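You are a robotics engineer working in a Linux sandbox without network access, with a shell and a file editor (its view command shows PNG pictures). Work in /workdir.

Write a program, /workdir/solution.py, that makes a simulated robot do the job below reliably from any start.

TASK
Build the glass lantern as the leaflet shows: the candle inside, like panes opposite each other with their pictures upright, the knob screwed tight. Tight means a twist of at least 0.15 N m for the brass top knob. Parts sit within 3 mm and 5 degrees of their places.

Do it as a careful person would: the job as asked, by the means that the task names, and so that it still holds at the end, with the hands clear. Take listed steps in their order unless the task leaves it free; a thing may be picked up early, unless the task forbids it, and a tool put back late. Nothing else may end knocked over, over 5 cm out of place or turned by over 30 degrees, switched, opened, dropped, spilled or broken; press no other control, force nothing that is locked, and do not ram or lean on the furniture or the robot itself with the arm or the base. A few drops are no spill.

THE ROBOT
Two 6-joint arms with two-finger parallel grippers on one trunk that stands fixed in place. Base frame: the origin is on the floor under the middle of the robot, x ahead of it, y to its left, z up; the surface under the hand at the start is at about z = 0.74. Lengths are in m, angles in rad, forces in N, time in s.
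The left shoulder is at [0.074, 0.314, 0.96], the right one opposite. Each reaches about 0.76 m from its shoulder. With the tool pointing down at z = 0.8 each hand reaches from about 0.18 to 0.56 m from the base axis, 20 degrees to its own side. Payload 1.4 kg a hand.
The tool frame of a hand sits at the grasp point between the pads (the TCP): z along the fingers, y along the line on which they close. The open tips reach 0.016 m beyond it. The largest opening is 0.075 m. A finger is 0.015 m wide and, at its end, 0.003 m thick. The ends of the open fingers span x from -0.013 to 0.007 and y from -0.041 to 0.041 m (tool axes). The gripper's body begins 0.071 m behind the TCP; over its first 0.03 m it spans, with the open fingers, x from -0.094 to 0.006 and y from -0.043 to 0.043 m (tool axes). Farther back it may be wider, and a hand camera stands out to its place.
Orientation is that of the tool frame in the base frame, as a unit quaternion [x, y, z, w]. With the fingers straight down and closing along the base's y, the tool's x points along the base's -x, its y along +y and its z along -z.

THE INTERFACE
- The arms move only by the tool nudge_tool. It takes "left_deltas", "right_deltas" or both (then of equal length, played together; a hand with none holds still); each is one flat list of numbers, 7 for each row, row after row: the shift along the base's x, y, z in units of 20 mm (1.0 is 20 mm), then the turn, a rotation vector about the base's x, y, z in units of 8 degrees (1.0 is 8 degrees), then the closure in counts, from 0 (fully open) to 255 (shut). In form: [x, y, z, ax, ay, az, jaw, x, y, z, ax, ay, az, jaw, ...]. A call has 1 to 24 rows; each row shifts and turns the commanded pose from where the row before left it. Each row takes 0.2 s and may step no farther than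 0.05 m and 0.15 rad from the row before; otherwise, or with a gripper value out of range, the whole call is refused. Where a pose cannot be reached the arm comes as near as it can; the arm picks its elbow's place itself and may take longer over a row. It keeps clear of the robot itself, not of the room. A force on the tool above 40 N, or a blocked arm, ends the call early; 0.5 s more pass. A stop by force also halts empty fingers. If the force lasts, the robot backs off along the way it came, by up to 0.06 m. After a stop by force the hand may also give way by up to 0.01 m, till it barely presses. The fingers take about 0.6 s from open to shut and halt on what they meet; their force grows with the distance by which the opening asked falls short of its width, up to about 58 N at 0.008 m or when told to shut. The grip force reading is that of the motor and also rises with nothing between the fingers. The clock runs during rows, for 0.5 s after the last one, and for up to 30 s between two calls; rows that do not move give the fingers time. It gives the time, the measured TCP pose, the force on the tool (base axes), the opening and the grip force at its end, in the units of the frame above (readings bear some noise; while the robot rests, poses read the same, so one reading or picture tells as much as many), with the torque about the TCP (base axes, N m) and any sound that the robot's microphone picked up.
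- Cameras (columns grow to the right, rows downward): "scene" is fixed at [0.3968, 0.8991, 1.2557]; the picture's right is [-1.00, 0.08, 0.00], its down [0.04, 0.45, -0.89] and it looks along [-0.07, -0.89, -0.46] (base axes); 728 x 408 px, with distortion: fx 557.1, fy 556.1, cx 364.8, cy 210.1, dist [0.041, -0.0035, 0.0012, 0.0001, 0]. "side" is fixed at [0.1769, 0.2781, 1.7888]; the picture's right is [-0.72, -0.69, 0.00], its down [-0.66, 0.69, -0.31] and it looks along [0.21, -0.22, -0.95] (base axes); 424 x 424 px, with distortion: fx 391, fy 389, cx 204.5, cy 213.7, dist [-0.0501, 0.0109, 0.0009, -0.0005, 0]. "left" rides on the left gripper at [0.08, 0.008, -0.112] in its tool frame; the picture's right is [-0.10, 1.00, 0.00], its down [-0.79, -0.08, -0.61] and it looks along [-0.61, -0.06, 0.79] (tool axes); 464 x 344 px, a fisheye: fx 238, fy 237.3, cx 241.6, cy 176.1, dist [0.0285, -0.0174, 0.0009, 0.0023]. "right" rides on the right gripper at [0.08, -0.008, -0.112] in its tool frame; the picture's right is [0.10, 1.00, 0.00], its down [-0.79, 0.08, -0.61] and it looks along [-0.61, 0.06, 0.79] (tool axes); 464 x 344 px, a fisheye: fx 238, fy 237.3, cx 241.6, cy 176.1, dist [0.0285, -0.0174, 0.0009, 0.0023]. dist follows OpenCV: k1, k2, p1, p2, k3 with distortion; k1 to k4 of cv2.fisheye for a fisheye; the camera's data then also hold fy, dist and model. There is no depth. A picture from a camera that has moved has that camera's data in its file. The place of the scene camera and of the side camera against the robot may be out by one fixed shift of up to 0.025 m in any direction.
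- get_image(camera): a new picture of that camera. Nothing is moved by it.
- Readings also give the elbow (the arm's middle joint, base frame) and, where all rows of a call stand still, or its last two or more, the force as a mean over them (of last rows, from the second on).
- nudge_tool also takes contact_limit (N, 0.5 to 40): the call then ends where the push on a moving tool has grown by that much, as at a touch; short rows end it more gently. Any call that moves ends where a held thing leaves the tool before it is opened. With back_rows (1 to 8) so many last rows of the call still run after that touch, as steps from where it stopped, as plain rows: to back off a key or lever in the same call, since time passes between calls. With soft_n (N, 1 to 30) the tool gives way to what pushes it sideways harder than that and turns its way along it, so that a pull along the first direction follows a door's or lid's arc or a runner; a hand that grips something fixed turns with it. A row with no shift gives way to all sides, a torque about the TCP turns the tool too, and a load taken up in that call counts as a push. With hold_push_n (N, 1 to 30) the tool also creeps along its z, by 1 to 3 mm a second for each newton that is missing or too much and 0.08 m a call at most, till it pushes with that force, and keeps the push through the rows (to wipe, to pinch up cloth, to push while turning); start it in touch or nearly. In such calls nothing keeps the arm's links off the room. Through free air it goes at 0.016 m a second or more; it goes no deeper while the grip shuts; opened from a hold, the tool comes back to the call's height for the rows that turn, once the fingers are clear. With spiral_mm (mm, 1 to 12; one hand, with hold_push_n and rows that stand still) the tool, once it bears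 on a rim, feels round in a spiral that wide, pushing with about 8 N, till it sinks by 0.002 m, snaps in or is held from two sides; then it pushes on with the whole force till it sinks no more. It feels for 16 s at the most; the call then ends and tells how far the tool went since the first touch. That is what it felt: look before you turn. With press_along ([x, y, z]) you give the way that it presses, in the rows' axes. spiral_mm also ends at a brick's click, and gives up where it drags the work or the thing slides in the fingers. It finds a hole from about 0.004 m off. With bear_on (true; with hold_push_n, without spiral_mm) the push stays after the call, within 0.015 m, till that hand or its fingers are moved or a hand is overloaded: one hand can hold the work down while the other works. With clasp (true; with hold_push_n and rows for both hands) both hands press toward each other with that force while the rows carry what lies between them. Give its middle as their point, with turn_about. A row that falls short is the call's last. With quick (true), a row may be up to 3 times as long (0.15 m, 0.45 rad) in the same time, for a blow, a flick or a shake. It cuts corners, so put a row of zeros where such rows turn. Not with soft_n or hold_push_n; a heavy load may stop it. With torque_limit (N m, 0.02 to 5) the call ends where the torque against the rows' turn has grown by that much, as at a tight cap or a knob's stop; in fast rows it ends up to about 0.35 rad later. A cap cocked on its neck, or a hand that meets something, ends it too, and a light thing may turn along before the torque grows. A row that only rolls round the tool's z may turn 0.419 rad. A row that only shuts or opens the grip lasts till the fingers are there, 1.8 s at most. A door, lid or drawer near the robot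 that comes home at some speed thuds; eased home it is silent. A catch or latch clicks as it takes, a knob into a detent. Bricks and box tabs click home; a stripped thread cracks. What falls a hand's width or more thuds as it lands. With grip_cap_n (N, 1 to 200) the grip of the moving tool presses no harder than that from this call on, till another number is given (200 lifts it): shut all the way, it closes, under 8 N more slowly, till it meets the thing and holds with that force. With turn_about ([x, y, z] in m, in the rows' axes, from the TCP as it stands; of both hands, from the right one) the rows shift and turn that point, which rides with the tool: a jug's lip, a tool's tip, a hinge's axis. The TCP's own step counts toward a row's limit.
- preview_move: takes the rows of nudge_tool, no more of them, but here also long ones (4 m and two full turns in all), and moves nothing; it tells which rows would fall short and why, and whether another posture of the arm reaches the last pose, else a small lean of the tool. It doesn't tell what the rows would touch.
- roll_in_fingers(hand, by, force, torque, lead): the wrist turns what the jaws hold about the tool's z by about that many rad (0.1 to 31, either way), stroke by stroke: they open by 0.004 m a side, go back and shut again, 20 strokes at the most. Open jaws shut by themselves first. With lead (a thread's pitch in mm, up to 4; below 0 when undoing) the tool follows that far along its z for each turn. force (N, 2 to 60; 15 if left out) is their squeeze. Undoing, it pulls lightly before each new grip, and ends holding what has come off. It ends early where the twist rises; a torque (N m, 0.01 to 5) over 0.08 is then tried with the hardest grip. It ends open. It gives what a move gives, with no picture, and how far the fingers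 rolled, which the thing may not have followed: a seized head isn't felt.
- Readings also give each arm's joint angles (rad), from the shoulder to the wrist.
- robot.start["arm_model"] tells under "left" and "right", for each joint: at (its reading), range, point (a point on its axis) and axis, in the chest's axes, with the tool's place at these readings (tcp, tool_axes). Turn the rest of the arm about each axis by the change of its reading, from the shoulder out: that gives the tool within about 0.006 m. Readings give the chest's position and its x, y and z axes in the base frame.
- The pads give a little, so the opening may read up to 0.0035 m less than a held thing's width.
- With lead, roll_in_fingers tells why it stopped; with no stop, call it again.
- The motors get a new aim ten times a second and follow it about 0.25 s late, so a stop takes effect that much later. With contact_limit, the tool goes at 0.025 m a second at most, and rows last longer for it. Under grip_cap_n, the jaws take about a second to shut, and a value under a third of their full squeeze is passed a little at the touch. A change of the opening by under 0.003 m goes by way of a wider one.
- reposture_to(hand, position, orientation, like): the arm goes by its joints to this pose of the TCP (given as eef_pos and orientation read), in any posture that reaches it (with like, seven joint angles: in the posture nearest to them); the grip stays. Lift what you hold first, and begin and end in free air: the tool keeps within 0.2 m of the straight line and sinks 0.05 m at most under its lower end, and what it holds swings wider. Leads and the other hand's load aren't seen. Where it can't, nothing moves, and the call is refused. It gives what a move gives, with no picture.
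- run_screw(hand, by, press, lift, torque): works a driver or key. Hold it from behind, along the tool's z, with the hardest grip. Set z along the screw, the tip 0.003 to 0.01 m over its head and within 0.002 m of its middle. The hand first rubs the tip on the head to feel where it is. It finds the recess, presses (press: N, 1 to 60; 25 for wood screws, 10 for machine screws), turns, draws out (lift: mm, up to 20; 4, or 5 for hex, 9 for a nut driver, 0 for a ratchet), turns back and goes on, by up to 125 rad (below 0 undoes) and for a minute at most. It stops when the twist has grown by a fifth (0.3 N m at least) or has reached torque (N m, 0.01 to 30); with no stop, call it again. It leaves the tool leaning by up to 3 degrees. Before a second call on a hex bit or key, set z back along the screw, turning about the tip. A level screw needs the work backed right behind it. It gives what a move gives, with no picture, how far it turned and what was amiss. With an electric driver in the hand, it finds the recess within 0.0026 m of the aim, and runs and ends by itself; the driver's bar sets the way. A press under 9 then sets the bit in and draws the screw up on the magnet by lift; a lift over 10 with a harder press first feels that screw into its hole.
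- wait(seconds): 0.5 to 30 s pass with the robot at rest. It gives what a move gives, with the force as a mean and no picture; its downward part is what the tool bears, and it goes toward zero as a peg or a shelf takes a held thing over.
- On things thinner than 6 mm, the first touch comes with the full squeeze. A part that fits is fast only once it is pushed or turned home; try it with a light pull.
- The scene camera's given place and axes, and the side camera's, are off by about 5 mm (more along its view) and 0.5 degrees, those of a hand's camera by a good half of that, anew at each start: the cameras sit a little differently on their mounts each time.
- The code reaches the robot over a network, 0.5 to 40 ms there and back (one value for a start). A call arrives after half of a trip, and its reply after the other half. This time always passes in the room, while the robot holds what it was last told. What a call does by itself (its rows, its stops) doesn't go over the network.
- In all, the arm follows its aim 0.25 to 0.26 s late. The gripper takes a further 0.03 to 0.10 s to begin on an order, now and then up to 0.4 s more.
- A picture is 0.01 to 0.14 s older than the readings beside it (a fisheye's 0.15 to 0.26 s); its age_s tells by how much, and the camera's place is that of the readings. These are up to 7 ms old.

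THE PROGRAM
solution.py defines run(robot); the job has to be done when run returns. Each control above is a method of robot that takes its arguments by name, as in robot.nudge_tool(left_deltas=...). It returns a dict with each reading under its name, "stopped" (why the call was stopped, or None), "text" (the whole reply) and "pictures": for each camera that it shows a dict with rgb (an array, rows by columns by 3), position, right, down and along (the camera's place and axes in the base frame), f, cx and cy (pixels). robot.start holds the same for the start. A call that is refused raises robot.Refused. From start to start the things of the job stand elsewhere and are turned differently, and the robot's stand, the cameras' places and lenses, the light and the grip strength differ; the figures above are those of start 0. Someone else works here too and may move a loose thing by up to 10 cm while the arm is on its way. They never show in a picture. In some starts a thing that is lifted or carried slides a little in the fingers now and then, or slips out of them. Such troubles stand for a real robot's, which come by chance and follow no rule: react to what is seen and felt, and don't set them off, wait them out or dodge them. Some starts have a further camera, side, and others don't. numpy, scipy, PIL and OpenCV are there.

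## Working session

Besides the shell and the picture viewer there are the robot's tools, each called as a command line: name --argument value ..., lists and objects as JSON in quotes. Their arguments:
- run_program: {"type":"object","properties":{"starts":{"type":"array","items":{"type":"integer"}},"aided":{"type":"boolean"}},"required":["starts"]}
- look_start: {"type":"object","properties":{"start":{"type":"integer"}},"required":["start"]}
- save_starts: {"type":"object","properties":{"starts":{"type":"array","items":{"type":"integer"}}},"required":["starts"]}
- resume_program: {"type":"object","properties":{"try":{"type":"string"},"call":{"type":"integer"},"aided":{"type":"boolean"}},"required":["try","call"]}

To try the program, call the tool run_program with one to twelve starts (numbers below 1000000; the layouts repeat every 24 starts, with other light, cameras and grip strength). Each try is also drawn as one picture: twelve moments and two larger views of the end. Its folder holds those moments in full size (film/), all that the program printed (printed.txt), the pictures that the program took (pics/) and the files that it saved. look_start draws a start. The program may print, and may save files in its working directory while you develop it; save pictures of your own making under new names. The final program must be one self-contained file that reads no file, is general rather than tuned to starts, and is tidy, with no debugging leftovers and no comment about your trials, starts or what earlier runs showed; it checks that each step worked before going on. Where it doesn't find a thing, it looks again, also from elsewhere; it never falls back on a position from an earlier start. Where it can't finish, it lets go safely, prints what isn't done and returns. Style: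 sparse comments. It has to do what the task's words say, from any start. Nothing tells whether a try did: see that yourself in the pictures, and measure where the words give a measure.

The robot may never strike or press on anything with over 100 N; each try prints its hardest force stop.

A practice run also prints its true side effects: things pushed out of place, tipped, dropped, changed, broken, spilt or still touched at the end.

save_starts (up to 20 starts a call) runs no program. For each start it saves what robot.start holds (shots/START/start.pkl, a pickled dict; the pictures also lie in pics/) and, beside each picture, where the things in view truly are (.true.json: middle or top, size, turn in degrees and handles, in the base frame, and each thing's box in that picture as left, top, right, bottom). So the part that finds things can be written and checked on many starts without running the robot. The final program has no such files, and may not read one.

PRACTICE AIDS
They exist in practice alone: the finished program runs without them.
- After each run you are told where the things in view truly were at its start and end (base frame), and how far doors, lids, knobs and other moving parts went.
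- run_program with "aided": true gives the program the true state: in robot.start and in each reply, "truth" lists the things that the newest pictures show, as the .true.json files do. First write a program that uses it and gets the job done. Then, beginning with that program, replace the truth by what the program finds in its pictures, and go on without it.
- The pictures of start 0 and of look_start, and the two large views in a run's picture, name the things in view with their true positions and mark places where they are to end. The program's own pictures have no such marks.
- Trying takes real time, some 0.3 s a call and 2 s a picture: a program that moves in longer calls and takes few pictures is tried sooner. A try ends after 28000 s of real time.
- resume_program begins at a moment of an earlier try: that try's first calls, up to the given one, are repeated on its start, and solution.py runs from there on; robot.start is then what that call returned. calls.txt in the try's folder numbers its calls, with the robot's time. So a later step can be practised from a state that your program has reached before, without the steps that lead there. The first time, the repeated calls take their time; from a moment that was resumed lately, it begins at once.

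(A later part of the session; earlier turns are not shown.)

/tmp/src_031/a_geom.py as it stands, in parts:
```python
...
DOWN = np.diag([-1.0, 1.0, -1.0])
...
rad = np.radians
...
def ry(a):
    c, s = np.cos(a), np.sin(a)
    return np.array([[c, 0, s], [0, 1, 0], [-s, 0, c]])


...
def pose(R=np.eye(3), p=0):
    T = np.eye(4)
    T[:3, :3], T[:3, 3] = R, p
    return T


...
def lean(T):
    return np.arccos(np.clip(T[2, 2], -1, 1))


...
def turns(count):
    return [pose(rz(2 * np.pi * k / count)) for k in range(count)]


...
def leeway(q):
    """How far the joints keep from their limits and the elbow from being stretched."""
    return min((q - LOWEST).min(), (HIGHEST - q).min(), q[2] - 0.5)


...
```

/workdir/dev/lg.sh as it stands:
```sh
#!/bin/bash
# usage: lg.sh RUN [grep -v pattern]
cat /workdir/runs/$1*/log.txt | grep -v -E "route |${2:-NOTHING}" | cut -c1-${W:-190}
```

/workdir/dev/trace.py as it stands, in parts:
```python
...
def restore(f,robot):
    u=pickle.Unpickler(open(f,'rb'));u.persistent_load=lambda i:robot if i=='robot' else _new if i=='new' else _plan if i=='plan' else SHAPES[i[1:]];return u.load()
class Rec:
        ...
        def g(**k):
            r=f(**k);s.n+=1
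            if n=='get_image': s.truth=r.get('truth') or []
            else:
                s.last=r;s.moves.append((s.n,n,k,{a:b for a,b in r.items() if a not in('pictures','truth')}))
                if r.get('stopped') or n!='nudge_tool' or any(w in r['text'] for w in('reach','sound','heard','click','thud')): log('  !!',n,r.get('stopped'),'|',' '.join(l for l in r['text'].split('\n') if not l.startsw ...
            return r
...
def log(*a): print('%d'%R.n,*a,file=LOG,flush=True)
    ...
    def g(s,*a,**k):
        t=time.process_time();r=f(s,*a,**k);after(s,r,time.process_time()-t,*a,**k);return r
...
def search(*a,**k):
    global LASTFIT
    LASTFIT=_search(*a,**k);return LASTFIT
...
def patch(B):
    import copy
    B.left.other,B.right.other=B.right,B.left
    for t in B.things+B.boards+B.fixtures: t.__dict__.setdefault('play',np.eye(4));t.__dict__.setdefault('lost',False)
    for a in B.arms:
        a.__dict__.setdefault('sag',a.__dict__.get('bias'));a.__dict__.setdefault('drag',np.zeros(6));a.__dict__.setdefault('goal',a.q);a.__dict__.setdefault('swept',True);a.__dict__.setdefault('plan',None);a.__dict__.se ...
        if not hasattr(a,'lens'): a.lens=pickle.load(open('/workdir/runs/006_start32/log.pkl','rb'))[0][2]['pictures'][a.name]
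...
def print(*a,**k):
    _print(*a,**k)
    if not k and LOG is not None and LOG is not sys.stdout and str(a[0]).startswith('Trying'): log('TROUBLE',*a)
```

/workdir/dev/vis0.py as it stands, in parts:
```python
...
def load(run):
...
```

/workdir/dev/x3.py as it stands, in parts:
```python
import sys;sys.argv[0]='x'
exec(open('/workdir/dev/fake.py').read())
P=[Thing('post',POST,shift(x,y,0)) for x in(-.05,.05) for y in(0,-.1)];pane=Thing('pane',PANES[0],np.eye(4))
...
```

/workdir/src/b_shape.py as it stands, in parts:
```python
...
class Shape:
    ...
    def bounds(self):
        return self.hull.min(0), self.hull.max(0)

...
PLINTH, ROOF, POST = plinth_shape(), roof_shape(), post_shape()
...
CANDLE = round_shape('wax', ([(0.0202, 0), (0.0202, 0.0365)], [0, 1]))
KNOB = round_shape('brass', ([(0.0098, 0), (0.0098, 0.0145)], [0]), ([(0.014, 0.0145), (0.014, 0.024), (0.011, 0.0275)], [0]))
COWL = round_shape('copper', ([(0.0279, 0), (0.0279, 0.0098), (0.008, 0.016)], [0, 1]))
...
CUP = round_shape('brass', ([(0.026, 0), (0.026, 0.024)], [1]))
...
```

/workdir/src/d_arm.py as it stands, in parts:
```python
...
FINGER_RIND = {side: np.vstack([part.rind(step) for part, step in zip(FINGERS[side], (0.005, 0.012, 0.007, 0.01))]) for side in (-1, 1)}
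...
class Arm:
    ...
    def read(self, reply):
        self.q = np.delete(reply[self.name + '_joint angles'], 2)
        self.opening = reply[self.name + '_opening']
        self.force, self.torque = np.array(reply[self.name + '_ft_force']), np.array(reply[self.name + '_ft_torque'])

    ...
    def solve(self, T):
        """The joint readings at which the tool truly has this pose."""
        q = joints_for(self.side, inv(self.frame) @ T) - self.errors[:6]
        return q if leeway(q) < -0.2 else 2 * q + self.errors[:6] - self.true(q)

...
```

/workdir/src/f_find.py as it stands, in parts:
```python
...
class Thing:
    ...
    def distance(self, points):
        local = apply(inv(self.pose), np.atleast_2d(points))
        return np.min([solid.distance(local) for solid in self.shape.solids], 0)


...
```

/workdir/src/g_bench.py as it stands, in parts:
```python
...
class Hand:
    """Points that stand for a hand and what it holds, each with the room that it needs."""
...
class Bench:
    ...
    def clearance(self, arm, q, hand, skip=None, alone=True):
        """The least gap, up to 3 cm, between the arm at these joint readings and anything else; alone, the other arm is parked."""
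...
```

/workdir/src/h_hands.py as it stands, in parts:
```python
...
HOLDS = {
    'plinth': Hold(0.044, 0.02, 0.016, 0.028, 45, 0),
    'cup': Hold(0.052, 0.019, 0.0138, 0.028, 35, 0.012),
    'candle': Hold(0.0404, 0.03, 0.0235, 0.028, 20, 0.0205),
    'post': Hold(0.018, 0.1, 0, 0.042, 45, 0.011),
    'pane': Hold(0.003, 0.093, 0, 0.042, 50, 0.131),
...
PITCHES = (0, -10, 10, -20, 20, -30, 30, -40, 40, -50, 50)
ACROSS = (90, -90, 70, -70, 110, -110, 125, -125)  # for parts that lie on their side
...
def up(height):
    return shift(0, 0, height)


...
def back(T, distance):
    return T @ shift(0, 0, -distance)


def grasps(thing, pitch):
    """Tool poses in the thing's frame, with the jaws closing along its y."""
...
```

```bash
cd /workdir; grep -h leaning runs/032*/log.txt | awk '{$1="";print}' | sort | uniq -c; for r in 49 51 52 53 54; do echo == $r; dev/lg.sh 032_start$r | grep -E "insert |inserted|misfit" | awk '/insert /{printf "\n%s %s:",$1,$3} /inserted/{printf " ->%s",$1} /misfit/{$1="";$2="";$3="";printf "%s",$0}'; done | cut -c1-200
```

```text
      4  leaning None 1.1s true [0, 0, 0, 0]
      1  leaning None 1.2s true [0, 0, 0, 0]
      2  leaning None 1.4s true [0, 0, 0, 0]
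      1  leaning None 1.5s true [0, 0, 0, 0]
      4  leaning None 1.8s true [0, 0, 0, 0]
      1  leaning None 2.1s true [0, 0, 0, 0]
      1  leaning None 2.3s true [0, 0, 0, 0]
      1  leaning None 2.4s true [0, 0, 0, 0]
      1  leaning None 2.7s true [0, 0, 0, 0]
      1  leaning None 2.8s true [0, 0, 0, 0]
      1  leaning None 2.9s true [0, 0, 0, 0]
      2  leaning None 3.0s true [0, 0, 0, 0]
== 49

101 cup: ->111   m0.74 n105 [1.0 0.6 0.4][0.3 -0.5 -0.0] true [1.0 1.0 0.0] t0
129 candle:
160 candle: ->176   m0.93 n54 [0.6 -0.6 -0.3][0.4 -0.7 0.0] true [1.0 0.1 0.0] t0
191 post: ->209   m0.76 n276 [0.0 -0.2 0.1][0.2 -0.0 -0.2] true [0.0 -0.2 0.1] t0
225 post: ->248   m0.87 n267 [0.5 0.4 1.1][0.2 0.3 1.1] true [0.6 -1.4 -0.5] t0
263 post: ->278   m0.87 n276 [0.8 -0.6 1.2][0.3 -0.2 0.0] true [-1.0 -0.0 -0.0] t0
295 post: ->316   m0.76 n253 [-0.7 -0.0 1.0][0.1 -0.0 0.1] true [0.4 -0.1 -0.2] t0
330 pane: ->353   m0.95 n40 [0.0 0.1 0.6][-0.8 -0.3 0.0] true [-0.2 0.0 -0.0] t0
371 pane: ->401   m0.79 n26 [0.0 0.1 -0.4][-1.1 0.1 -0.0] true [0.3 0.0 -0.2] t0
421 pane: ->448   m0.75 n28 [0.0 0.1 0.7][-0.3 -0.3 0.0] true [-0.2 0.7 -0.2] t0
469 pane: ->495   m0.90 n35 [0.0 0.1 -0.8][-1.3 -0.9 0.2] true [-0.6 -0.5 0.3] t0
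517 roof: ->532   m0.77 n777 [0.6 0.3 0.9][0.1 -0.1 -0.0] true [-0.2 0.6 0.0] t0
549 cowl: ->561   m0.87 n48 [0.2 -1.3 -1.1][0.4 -0.7 0.0] true [0.4 1.7 0.0] t0
601 knob: ->620   m0.62 n46 [-0.4 0.4 0.6][0.6 -0.7 0.0] true [-0.0 -1.4 0.3] t0   m0.63 n46 [-0.6 0.2 -0.6][0.3 -0.0 0.0] true [0.2 -1.3 -1.4] t0   m0.57 n46 [-0.4 0.3 0.3][0.5 -1.2 -0.0] true [0.5 -

96 cup: ->114   m0.70 n105 [2.2 0.3 -2.0][0.1 -1.1 -0.0] true [0.1 0.0 0.0] t0   m0.83 n210 [0.1 0.5 0.3][-0.2 0.4 0.0] true [0.1 -0.0 0.0] t0
138 candle: ->153   m0.92 n54 [1.1 -0.6 -0.5][0.3 -0.9 0.0] true [1.1 -0.9 0.0] t0
168 post: ->185   m0.87 n272 [-0.9 0.1 0.8][-0.4 -0.2 -0.1] true [0.9 0.2 0.3] t0
200 post: ->222   m0.81 n280 [0.5 0.1 1.1][-0.2 -0.3 0.6] true [1.6 -0.7 0.1] t0
238 post: ->253   m0.75 n268 [0.5 0.1 0.2][-0.4 0.2 -0.8] true [0.9 0.1 -0.2] t0
269 post: ->283   m0.77 n262 [-0.1 -0.5 0.4][-0.1 -0.0 -1.1] true [0.2 -0.6 0.1] t0
296 pane: ->321   m0.70 n26 [-0.0 -0.1 0.3][0.7 0.1 -0.1] true [-1.1 -0.2 -0.1] t0
340 pane: ->365   m0.95 n33 [-0.0 0.1 -0.1][-1.1 -0.0 0.0] true [0.4 -0.5 0.2] t0
384 pane: ->407   m0.72 n28 [-0.0 -0.2 -0.7][-0.3 0.5 -0.2] true [0.4 0.5 0.2] t0
426 pane: ->456   m0.68 n33 [-0.0 0.1 0.4][0.0 -1.0 0.1] true [1.3 -0.1 -0.3] t0
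476 roof: ->507   m0.75 n550 [-0.1 -1.1 0.1][0.6 -0.2 0.3] true [-0.4 -1.5 0.0] t0
526 cowl: ->540   m0.83 n73 [0.4 -0.1 -2.0][-0.7 0.6 0.0] true [0.7 0.6 0.0] t0== 52

113 cup: ->123   m0.72 n105 [0.9 -0.7 0.2][-0.3 -0.3 -0.0] true [0.1 -0.1 0.0] t0
140 candle: ->156   m0.87 n54 [0.7 0.2 0.3][-0.6 -0.3 0.0] true [1.1 0.9 0.0] t0
169 post: ->186   m0.87 n277 [0.0 -0.1 0.6][-0.0 -0.4 -0.1] true [-0.2 0.6 0.0] t0
202 post: ->218   m0.81 n279 [-0.8 0.4 1.2][-0.2 -0.1 -0.1] true [0.9 0.3 0.4] t0
236 post: ->255   m0.81 n274 [0.5 0.2 -0.7][-0.1 -0.2 0.4] true [0.7 0.5 0.0] t0
274 post: ->301   m0.84 n278 [-0.0 -0.5 1.0][0.1 -0.3 0.6] true [-0.3 1.2 -0.1] t0
317 pane: ->346   m0.94 n38 [0.0 0.1 -0.2][-0.9 -0.3 0.0] true [-0.2 1.8 -0.0] t0
371 pane: ->400   m0.86 n44 [-0.0 0.1 0.3][-0.8 -0.4 0.0] true [-1.0 -0.7 0.2] t0
423 pane: ->448   m0.87 n34 [0.0 0.0 0.0][-0.4 -1.3 0.2] true [-0.8 1.6 0.1] t0
472 pane: ->498   m0.84 n36 [0.0 0.1 1.1][-0.3 0.8 -0.1] true [1.5 0.9 -0.4] t0
521 roof: ->540   m0.78 n770 [-0.2 0.6 1.0][-0.3 -0.5 -0.1] true [0.2 0.4 0.0] t0
556 cowl: ->568   m0.74 n72 [2.1 -0.5 -3.1][0.6 2.7 -0.0] true [1.1 -0.3 0.0] t0   m0.47 n151 [-0.5 -1.7 0.2][6.1 -5.3 -0.1] true [1.2 -0.3 0.0] t0   m0.66 n146 [0.5 -0.8 0.2][1.8 -0.8 -0.0] true [1.2
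634 knob: ->659   m0.68 n49 [0.0 0.4 0.0][0.4 0.2 -0.0] true [0.5 0.1 -0.7] t0   m0.69 n45 [0.2 0.4 -1.0][0.7 0.5 0.0] true [1.2 0.0 -0.8] t0   m0.68 n45 [0.5 0.0 -0.6][-0.4 -0.4 -0.0] true [1.6 0.1 -

102 cup: ->114   m0.73 n105 [0.4 0.9 0.7][-0.1 -0.2 0.0] true [0.9 -0.0 0.0] t0
166 candle: ->180   m0.94 n54 [-1.6 2.2 -0.5][0.8 0.1 0.0] true [1.0 -0.1 0.0] t0   m0.91 n108 [-0.5 1.4 0.4][-0.3 -0.4 -0.0] true [1.0 -0.1 0.0] t0
200 post: ->215   m0.81 n273 [-0.7 -0.1 0.4][0.2 -0.1 0.1] true [-1.3 -0.2 0.1] t0
233 post: ->255   m0.82 n274 [-0.8 -0.5 0.4][-0.3 -0.3 -0.6] true [-0.8 -0.1 -0.2] t0
272 post: ->296   m0.77 n273 [-0.0 -0.1 -0.1][-0.1 -0.1 0.0] true [-0.9 0.2 -0.1] t0
320 post: ->336   m0.76 n285 [-0.2 0.2 0.3][-0.0 0.2 0.7] true [-0.3 0.1 -0.0] t0
355 pane: ->383   m0.72 n28 [-0.0 0.1 -0.3][-0.9 -0.3 0.1] true [-1.6 1.0 0.1] t0
405 pane: ->432   m0.96 n25 [0.0 0.1 0.4][-0.7 0.2 -0.0] true [-0.2 0.3 0.2] t0
454 pane: ->484   m0.75 n26 [0.0 0.2 1.0][-0.4 0.6 -0.1] true [-1.2 1.3 -0.2] t0
504 pane: ->539   m0.85 n27 [0.0 0.1 0.6][-0.6 1.6 -0.2] true [-1.1 -2.6 -0.5] t0
565 roof: ->586   m0.80 n785 [0.6 0.4 1.6][0.0 -0.2 0.4] true [-0.1 -0.5 0.0] t0
602 cowl: ->613   m0.71 n71 [1.3 -0.2 -0.6][-0.1 0.4 -0.0] true [-0.2 0.8 0.0] t0
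653 knob: ->669   m0.65 n45 [-0.2 -1.1 -0.1][-0.9 -0.2 0.0] true [-0.1 -0.5 0.3] t0   m0.66 n49 [0.3 -0.7 -0.2][-0.0 -0.0 -0.0] true [0.1 -0.6 -0.7] t0   m0.72 n45 [0.3 -0.6 -0.4][-0.9 0.2 -0.0] true 

125 cup: ->135   m0.77 n105 [-0.0 0.1 0.3][-0.1 -0.5 -0.0] true [-1.0 -0.0 0.0] t0
153 candle: ->164   m0.91 n54 [-0.3 0.7 0.0][0.1 -0.6 0.0] true [-1.1 1.0 0.0] t0
179 post: ->193   m0.88 n197 [-0.4 -0.6 0.4][0.3 -0.0 0.1] true [-0.8 -0.7 0.6] t0
210 post: ->229   m0.83 n277 [-0.5 -0.2 0.7][0.1 -0.1 0.1] true [-0.8 -0.4 -0.0] t0
245 post: ->263   m0.83 n278 [0.1 0.1 0.8][-0.3 -0.1 0.8] true [-0.4 0.1 0.0] t0
280 post: ->298   m0.87 n284 [0.4 -0.1 0.2][0.1 0.0 0.4] true [-0.2 0.1 -0.1] t0
316 pane: ->341   m0.57 n39 [0.0 -0.1 -0.2][-0.0 -0.3 0.2] true [-1.3 0.1 -0.0] t0
362 pane: ->387   m0.96 n40 [0.0 0.2 1.1][-1.1 -0.2 0.0] true [-2.3 -0.3 -0.0] t0
409 pane: ->434   m0.84 n37 [-0.0 0.2 0.3][-0.8 0.1 -0.0] true [-0.5 0.2 0.2] t0
455 pane: ->482   m0.79 n32 [0.0 0.2 1.3][-0.3 0.5 -0.1] true [-0.5 -0.0 -0.3] t0
506 roof: ->527   m0.75 n522 [-1.0 -0.5 0.7][0.8 -0.4 -0.3] true [-2.1 -0.7 0.0] t0
547 cowl: ->565   m0.82 n76 [-0.1 -0.2 -0.9][-0.2 0.2 -0.0] true [-0.8 -1.2 0.0] t0
600 knob: ->616   m0.65 n46 [-0.5 -0.4 0.9][0.0 -0.3 -0.0] true [-0.4 0.4 0.3] t0   m0.60 n46 [-0.5 -0.4 -0.1][0.3 -0.1 0.0] true [-0.1 0.7 -0.6] t0   m0.60 n46 [-0.5 -0.6 -0.3][0.2 -0.4 -0.0] true [0
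```

```bash
cd /workdir; cat > dev/grips.py <<'EOF'
# python dev/grips.py RUN... : true in-hand motion of held things
import sys,pickle,glob,numpy as np,itertools
N={'plinth':'plinth','cup':'cup','candle':'stub','post':'post','pane':' pane','roof':'lantern roof','cowl':'cowl','knob':'knob'}
for r in sys.argv[1:]:
  for d in sorted(glob.glob(f'/workdir/runs/{r}*')):
    L=[l.split() for l in open(d+'/log.txt') if ' g[' in l or ' insert ' in l];o=[];cur=None
    import re
    for l in open(d+'/log.txt'):
        if ' pick ' in l: cur=[l.split()[2],[]];o.append(cur)
        m=re.search(r' g\[(.*?)\]\[(.*?)\]',l)
        if m and cur: cur[1].append([float(x) for x in (m[1]+' '+m[2]).split()])
    print(d[-11:],*['%s:%.0f/%.0f'%(n[:4],np.ptp(np.array(g)[:,:3],axis=0).max(),np.ptp(np.array(g)[:,3:],axis=0).max()) for n,g in o if g])
EOF
python dev/grips.py 030 031 032; git -C /workdir status 2>/dev/null | head -1; grep -n "'candle': Hold\|'post': Hold\|'cowl': Hold" /tmp/src_031/h_hands.py
```

```text
030_start48 cup:0/0 plin:0/0 cup:0/0
030_start49 plin:0/0 cup:0/0 cand:0/0 post:0/0 post:0/0 post:0/0 post:16/14
030_start50 plin:0/0 cup:0/0 cand:0/0 post:1/0 post:0/0 post:2/0 post:0/0 pane:1/0 pane:1/0 pane:1/0 pane:0/0 roof:1/0 cowl:0/0 knob:0/0 knob:0/0
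030_start51 plin:0/0 cup:0/0 cand:0/0 post:0/0 post:0/0 post:0/0 post:0/0 pane:0/0 pane:1/0 pane:1/0 pane:0/0 roof:1/0
031_start52 cup:0/0 plin:0/0 cup:0/0 cand:0/0 post:0/0 post:3/0 post:1/0 post:0/0 pane:1/0 pane:2/0 pane:0/0 pane:2/0 roof:14/4 roof:6/1
031_start53 plin:0/0 cup:0/0
031_start54 cup:0/0 plin:0/0 cup:0/0 cand:0/0 post:0/0 post:2/0 post:1/0 post:1/0 pane:0/0 pane:1/0 pane:1/0 pane:1/0 roof:1/1 cowl:6/2
031_start55 plin:0/0 cup:0/0 cand:1/0 post:0/0 post:0/0 post:1/0 post:3/0 pane:5/0 pane:1/0 pane:10/2
032_start49 plin:0/0 cup:0/0 cand:0/0 cand:4/0 post:1/0 post:0/0 post:0/0 post:2/0 pane:0/0 pane:1/0 pane:0/0 pane:0/0 roof:1/0 cowl:0/0 knob:0/0 knob:0/0
032_start51 plin:0/0 cup:0/0 cand:0/0 post:0/0 post:1/0 post:0/0 post:0/0 pane:0/0 pane:0/0 pane:0/0 pane:1/1 roof:0/0 cowl:0/0
032_start52 cup:0/0 plin:0/0 cup:0/0 cand:0/0 post:0/0 post:0/0 post:1/0 post:0/0 pane:0/0 pane:1/0 pane:0/0 pane:1/0 roof:0/0 cowl:0/0 knob:0/0 knob:0/0
032_start53 plin:0/0 cup:0/0 cand:1/0 post:0/0 post:0/0 post:0/0 post:0/0 pane:0/0 pane:1/0 pane:1/0 pane:1/0 roof:1/0 cowl:0/0 knob:0/0 knob:0/0
032_start54 cup:0/0 plin:0/0 cup:0/0 cand:0/0 post:0/0 post:0/0 post:1/0 post:0/0 pane:0/0 pane:0/0 pane:0/0 pane:1/0 roof:0/1 cowl:0/0 knob:0/0 knob:0/0
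032_start55 plin:0/0 cup:3/2 cand:0/0 cand:0/0
11:    'candle': Hold(0.0404, 0.03, 0.0235, 0.028, 15, 0.0205),
12:    'post': Hold(0.018, 0.1, 0, 0.042, 30, 0.011),
15:    'cowl': Hold(0.056, 0.006, 0.0015, 0.024, 25, 0.026),
```

```bash
cd /workdir; export OMP_NUM_THREADS=1; cat > /tmp/q.py <<'EOF'
import sys;sys.argv=['x']
exec(open('/workdir/dev/fake.py').read())
LOG=open('/dev/null','w');R=Rec(type('F',(),dict(start={},Refused=KeyError))());B=restore('/workdir/runs/032_start51/state14.pkl',R);patch(B)
k=B.knob;print(k.pose[:3,3]*1e3,np.degrees(lean(k.pose)),k.pose[:3,2]*100)
for t in B.boards+B.fixtures[1:]: print(t.name,t.pose[:3,3]*1e3,t.distance(k.middle)*1e3)
a=B.right
for pitch in PITCHES+ACROSS:
  for g in grasps(k,pitch):
    o=[]
    for i,S in enumerate(turns(24)):
        T=k.pose@S@g;q=a.solve(T);s=min(leeway(q),leeway(a.solve(up(.025)@T)),leeway(a.solve(back(T,.024))))
        if s>-.1: o.append('%d:%.2f/%.1f'%(i,s,1e3*B.clearance(a,q,Hand(.044),k)))
    print(pitch,*o)
EOF
python /tmp/q.py; dev/lg.sh 032_start51 | grep knob
```

```text
[ 660.4 -280.8  749.3] 84.49902940356813 [-76.4 -63.8   9.6]
rack [448.1 320.2 738.9] [489.]
board [ 449.2 -281.   739.7] [65.8]
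leaflet [0. 0. 0.] [59.7]
0 0:0.17/-88.2 1:0.18/-97.2 2:0.19/-98.4 3:0.21/-97.2 4:0.18/-98.4 5:0.14/-91.8 6:0.10/-77.9 7:0.06/-57.5 8:0.04/-33.9 9:0.02/-40.6 10:-0.02/-61.3 18:-0.04/-80.6 19:0.15/-66.8 20:0.14/-47.5 21:0.15/-33.4 22:0.15/-49.9 23:0.16/-72.1
-10 0:-0.07/-105.0 6:-0.07/-91.5 7:0.02/-66.6 8:0.02/-36.9 9:0.03/-37.9 18:0.05/-70.1 19:0.27/-59.4 20:0.20/-43.7 21:0.13/-34.9 22:0.06/-57.8 23:-0.01/-84.1
10 0:0.09/-70.9 1:0.16/-77.0 2:0.22/-76.7 3:0.29/-75.2 4:0.35/-77.6 5:0.36/-73.5 6:0.22/-63.1 7:0.09/-47.2 8:-0.03/-31.6 19:-0.04/-73.2 20:-0.05/-51.1 21:-0.04/-32.2 22:-0.01/-41.2 23:0.04/-58.7
-20 17:-0.09/-60.3 18:0.09/-58.3 19:0.23/-51.3 20:0.09/-39.7 21:-0.04/-36.5
20 0:0.08/-51.8 1:0.19/-54.7 2:0.30/-52.6 3:0.41/-50.8 4:0.51/-54.6 5:0.55/-53.3 6:0.34/-47.0 7:0.13/-36.1 8:-0.06/-29.5 23:-0.02/-44.0
-30 17:-0.06/-44.6 18:0.11/-45.7 19:0.22/-42.7 20:0.02/-35.7
30 0:0.12/-31.5 1:0.26/-30.9 2:0.40/-26.8 3:0.54/-24.8 4:0.68/-30.0 5:0.75/-31.7 6:0.47/-29.9 7:0.20/-24.6 8:-0.06/-27.7
-40 17:-0.05/-30.1 18:0.10/-32.5 19:0.24/-33.9 20:-0.03/-31.8
40 1:0.23/-9.8 2:0.51/-7.3 3:0.67/-9.6 4:0.79/-8.9 5:0.80/-12.6 6:0.63/-15.3 7:0.29/-16.1 8:-0.02/-25.9
-50 17:-0.08/-15.0 18:0.07/-19.3 19:0.24/-25.1 20:-0.03/-28.1
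50 2:0.43/-2.5 3:0.72/-0.6 4:0.81/-6.3 5:0.84/-10.6 6:0.78/-13.3 7:0.39/-14.1 8:0.01/-23.1
90 6:0.28/-18.6 7:0.13/-17.3 8:-0.04/-35.2 9:-0.06/-70.2
-90 20:0.01/-27.5
70 4:0.43/-6.8 5:0.64/-11.3 6:0.62/-14.2 7:0.44/-15.3 8:0.34/-27.6 9:-0.09/-59.1
-70 18:-0.08/-14.2 19:0.10/-15.4 20:0.11/-25.1
110
-110
125
-125
34   locate knob True 16 err[-0.1 -0.6 -0.2] t0/94 0.8s
43   resight knob True m0.59 f0.87 n122 err[3.9 -2.5 -3.4] t84/94 0.3s
51 plinth err[-1.1 -0.4 -0.0] t0/0; roof err[-0.9 -0.0 1.2] t0/0; cup err[1.8 -2.1 -0.5] t1/0; candle err[2.0 2.1 0.5] t0/0; cowl err[0.7 1.2 -0.5] t1/0; knob err[3.9 -2.5 -3.4] t84/94;
543 TROUBLE Trying again: there is no way to carry the knob.
543 TROUBLE Trying again: there is no way to carry the knob.
543 TROUBLE Trying again: there is no way to carry the knob.
545 END the knob and all steps after it, as there is no way to carry the knob
```

```bash
cd /workdir; cat > /tmp/q.py <<'EOF'
import pickle,glob,numpy as np
for run,a,b,s in(('032_start53',120,135,'left'),):
    V,D,M=pickle.load(open(f'/workdir/runs/{run}/trace.pkl','rb'))
    for n,name,k,r in M:
        if a<=n<=b: print(n,name,len(k.get(s+'_deltas',[]))//7,r['clock'],np.round(r[s+'_eef_pos'],4),r[s+'_opening'],r[s+'_finger_force'],r[s+'_ft_force'])
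    for v in V:
        if a-4<=v['call']<=b+35: print(v['call'],np.round(v['tool'][:3,3],4),np.round(v['tool'][:3,2],2),[(np.round(x['centre'],4),x['tilt']) for x in v['truth'] if 'stub' in x['name']])
EOF
python /tmp/q.py; python dev/tr.py 032_start53 a 3 1.3 0 119 121 144 154 156 166r
```

```text
120 nudge_tool 4 216.3 [0.5691 0.0433 0.7894] 0.0568 0.0 [-1.0, 0.2, 0.5]
122 nudge_tool 2 217.3 [0.5717 0.0366 0.7861] 0.0568 0.2 [-5.8, 1.4, 0.1]
123 nudge_tool 3 218.4 [0.5723 0.0264 0.7785] 0.0568 0.0 [3.6, -1.4, -0.8]
124 nudge_tool 2 219.3 [0.5721 0.0286 0.7757] 0.0568 0.1 [1.7, -1.0, -0.1]
125 nudge_tool 2 220.2 [0.5721 0.0286 0.7773] 0.0568 0.0 [1.7, -0.4, -0.5]
126 nudge_tool 4 221.6 [0.5732 0.0217 0.771 ] 0.0568 0.0 [-2.0, 1.0, -0.1]
127 nudge_tool 2 222.5 [0.5743 0.0212 0.7695] 0.0568 0.0 [-2.3, 0.2, -0.5]
128 nudge_tool 2 223.4 [0.572  0.0219 0.7677] 0.0568 0.0 [-0.4, 0.4, -0.5]
129 nudge_tool 2 224.3 [0.5717 0.0198 0.7684] 0.0568 0.0 [2.2, -1.2, 0.2]
130 nudge_tool 2 225.2 [0.5732 0.0197 0.7713] 0.0568 0.0 [2.2, -0.7, -0.7]
131 nudge_tool 3 229.5 [0.5746 0.0193 0.7763] 0.0 0.0 [-1.7, 0.3, 0.4]
132 nudge_tool 3 230.7 [0.5746 0.0193 0.7763] 0.0 0.2 [-1.7, 1.0, 0.1]
133 nudge_tool 3 232.2 [0.5742 0.0194 0.7741] 0.0701 0.1 [1.0, 0.3, 0.7]
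134 nudge_tool 7 234.1 [0.5715 0.0486 0.8032] 0.0701 0.1 [0.7, -0.4, -0.3]
135 nudge_tool 24 239.6 [0.2227 0.4485 0.9828] 0.0701 0.0 [1.3, 2.6, 0.9]
117 [0.3612 0.1148 0.8175] [ 0.46 -0.46 -0.75] [(array([ 0.578, -0.017,  0.76 ]), 90)]
119 [0.5672 0.0751 0.8156] [ 0.07 -0.63 -0.77] [(array([ 0.578, -0.017,  0.76 ]), 90)]
121 [0.5685 0.0479 0.7862] [ 0.06 -0.65 -0.76] [(array([ 0.578, -0.017,  0.76 ]), 90)]
139 [ 0.5366 -0.0421  0.897 ] [ 0.22  0.11 -0.97] [(array([ 0.578, -0.017,  0.76 ]), 90)]
142 [ 0.5477 -0.0715  0.8948] [ 0.27  0.35 -0.9 ] [(array([ 0.578, -0.017,  0.76 ]), 90)]
144 [ 0.5209 -0.0227  0.8953] [ 0.43  0.02 -0.9 ] [(array([ 0.578, -0.017,  0.76 ]), 90)]
146 [ 0.5819 -0.0508  0.8004] [ 0.24  0.06 -0.97] [(array([ 0.578, -0.017,  0.76 ]), 90)]
149 [0.5542 0.0092 0.7944] [ 0.41  0.13 -0.9 ] [(array([ 0.578, -0.017,  0.76 ]), 90)]
154 [0.5676 0.0658 0.8078] [ 0.08 -0.75 -0.65] [(array([ 0.578, -0.017,  0.76 ]), 90)]
156 [0.5686 0.034  0.7801] [ 0.07 -0.77 -0.63] [(array([ 0.578, -0.017,  0.76 ]), 90)]
166 [0.5719 0.0083 0.7841] [ 0.08 -0.74 -0.66] [(array([ 0.576, -0.016,  0.779]), 89)]
169 [0.3819 0.0852 0.8341] [ 0.43  0.52 -0.74] [(array([0.385, 0.089, 0.806]), 2)]
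```

View /workdir/v/a.png

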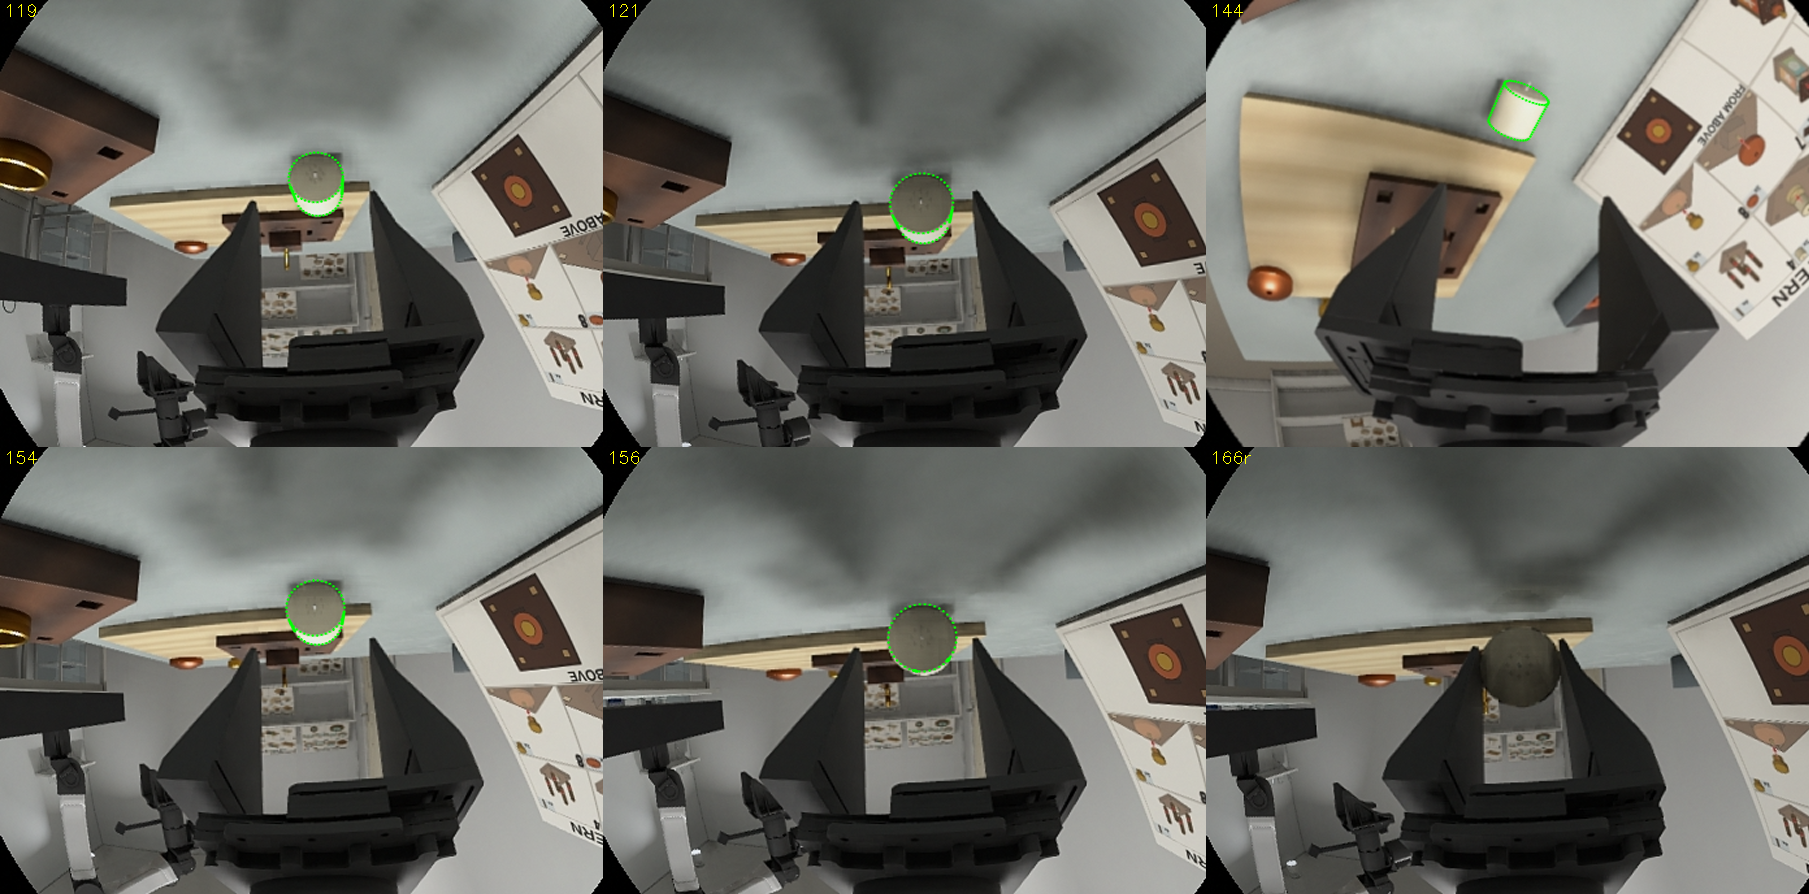

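```bash
cd /workdir; cat > /tmp/q.py <<'EOF'
import glob
exec(''.join(open(f).read() for f in sorted(glob.glob('/workdir/src/*.py'))))
S=dict(plinth=PLINTH,cup=CUP,candle=CANDLE,post=POST,roof=ROOF,cowl=COWL,knob=KNOB)
for n,sh in S.items():
    hold=HOLDS[n];o=[]
    for pitch in sorted(PITCHES):
        R=ry(rad(pitch))@DOWN;p=hold.height*Z-R@[-0.002,0,0.008];P=FINGER_RIND[1]@R.T+p
        near=abs(P[:,0])<sh.bounds[1][0]+.008
        o.append('%d:%.0f/%.0f'%(pitch,1e3*max(0,hold.lowest-P[:,2].min()),1e3*max(0,hold.lowest-P[near,2].min())))
    print(n,*o)
EOF
python /tmp/q.py
```

```text
plinth -50:8/8 -40:8/8 -30:7/7 -20:7/7 -10:5/5 0:4/4 10:5/5 20:7/7 30:7/7 40:14/8 50:32/21
cup -50:7/7 -40:7/7 -30:6/6 -20:5/5 -10:4/4 0:3/3 10:4/4 20:5/5 30:6/6 40:13/7 50:31/8
candle -50:6/6 -40:5/5 -30:5/5 -20:4/4 -10:3/3 0:2/2 10:3/3 20:4/4 30:5/5 40:11/5 50:29/6
post -50:0/0 -40:0/0 -30:0/0 -20:0/0 -10:0/0 0:0/0 10:0/0 20:0/0 30:0/0 40:0/0 50:0/0
roof -50:5/5 -40:4/4 -30:4/4 -20:3/3 -10:2/2 0:1/1 10:2/2 20:3/3 30:4/4 40:10/4 50:28/16
cowl -50:8/8 -40:7/7 -30:7/7 -20:6/6 -10:5/5 0:4/4 10:5/5 20:6/6 30:7/7 40:13/7 50:31/9
knob -50:0/0 -40:0/0 -30:0/0 -20:0/0 -10:0/0 0:0/0 10:0/0 20:0/0 30:0/0 40:4/0 50:22/0
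```

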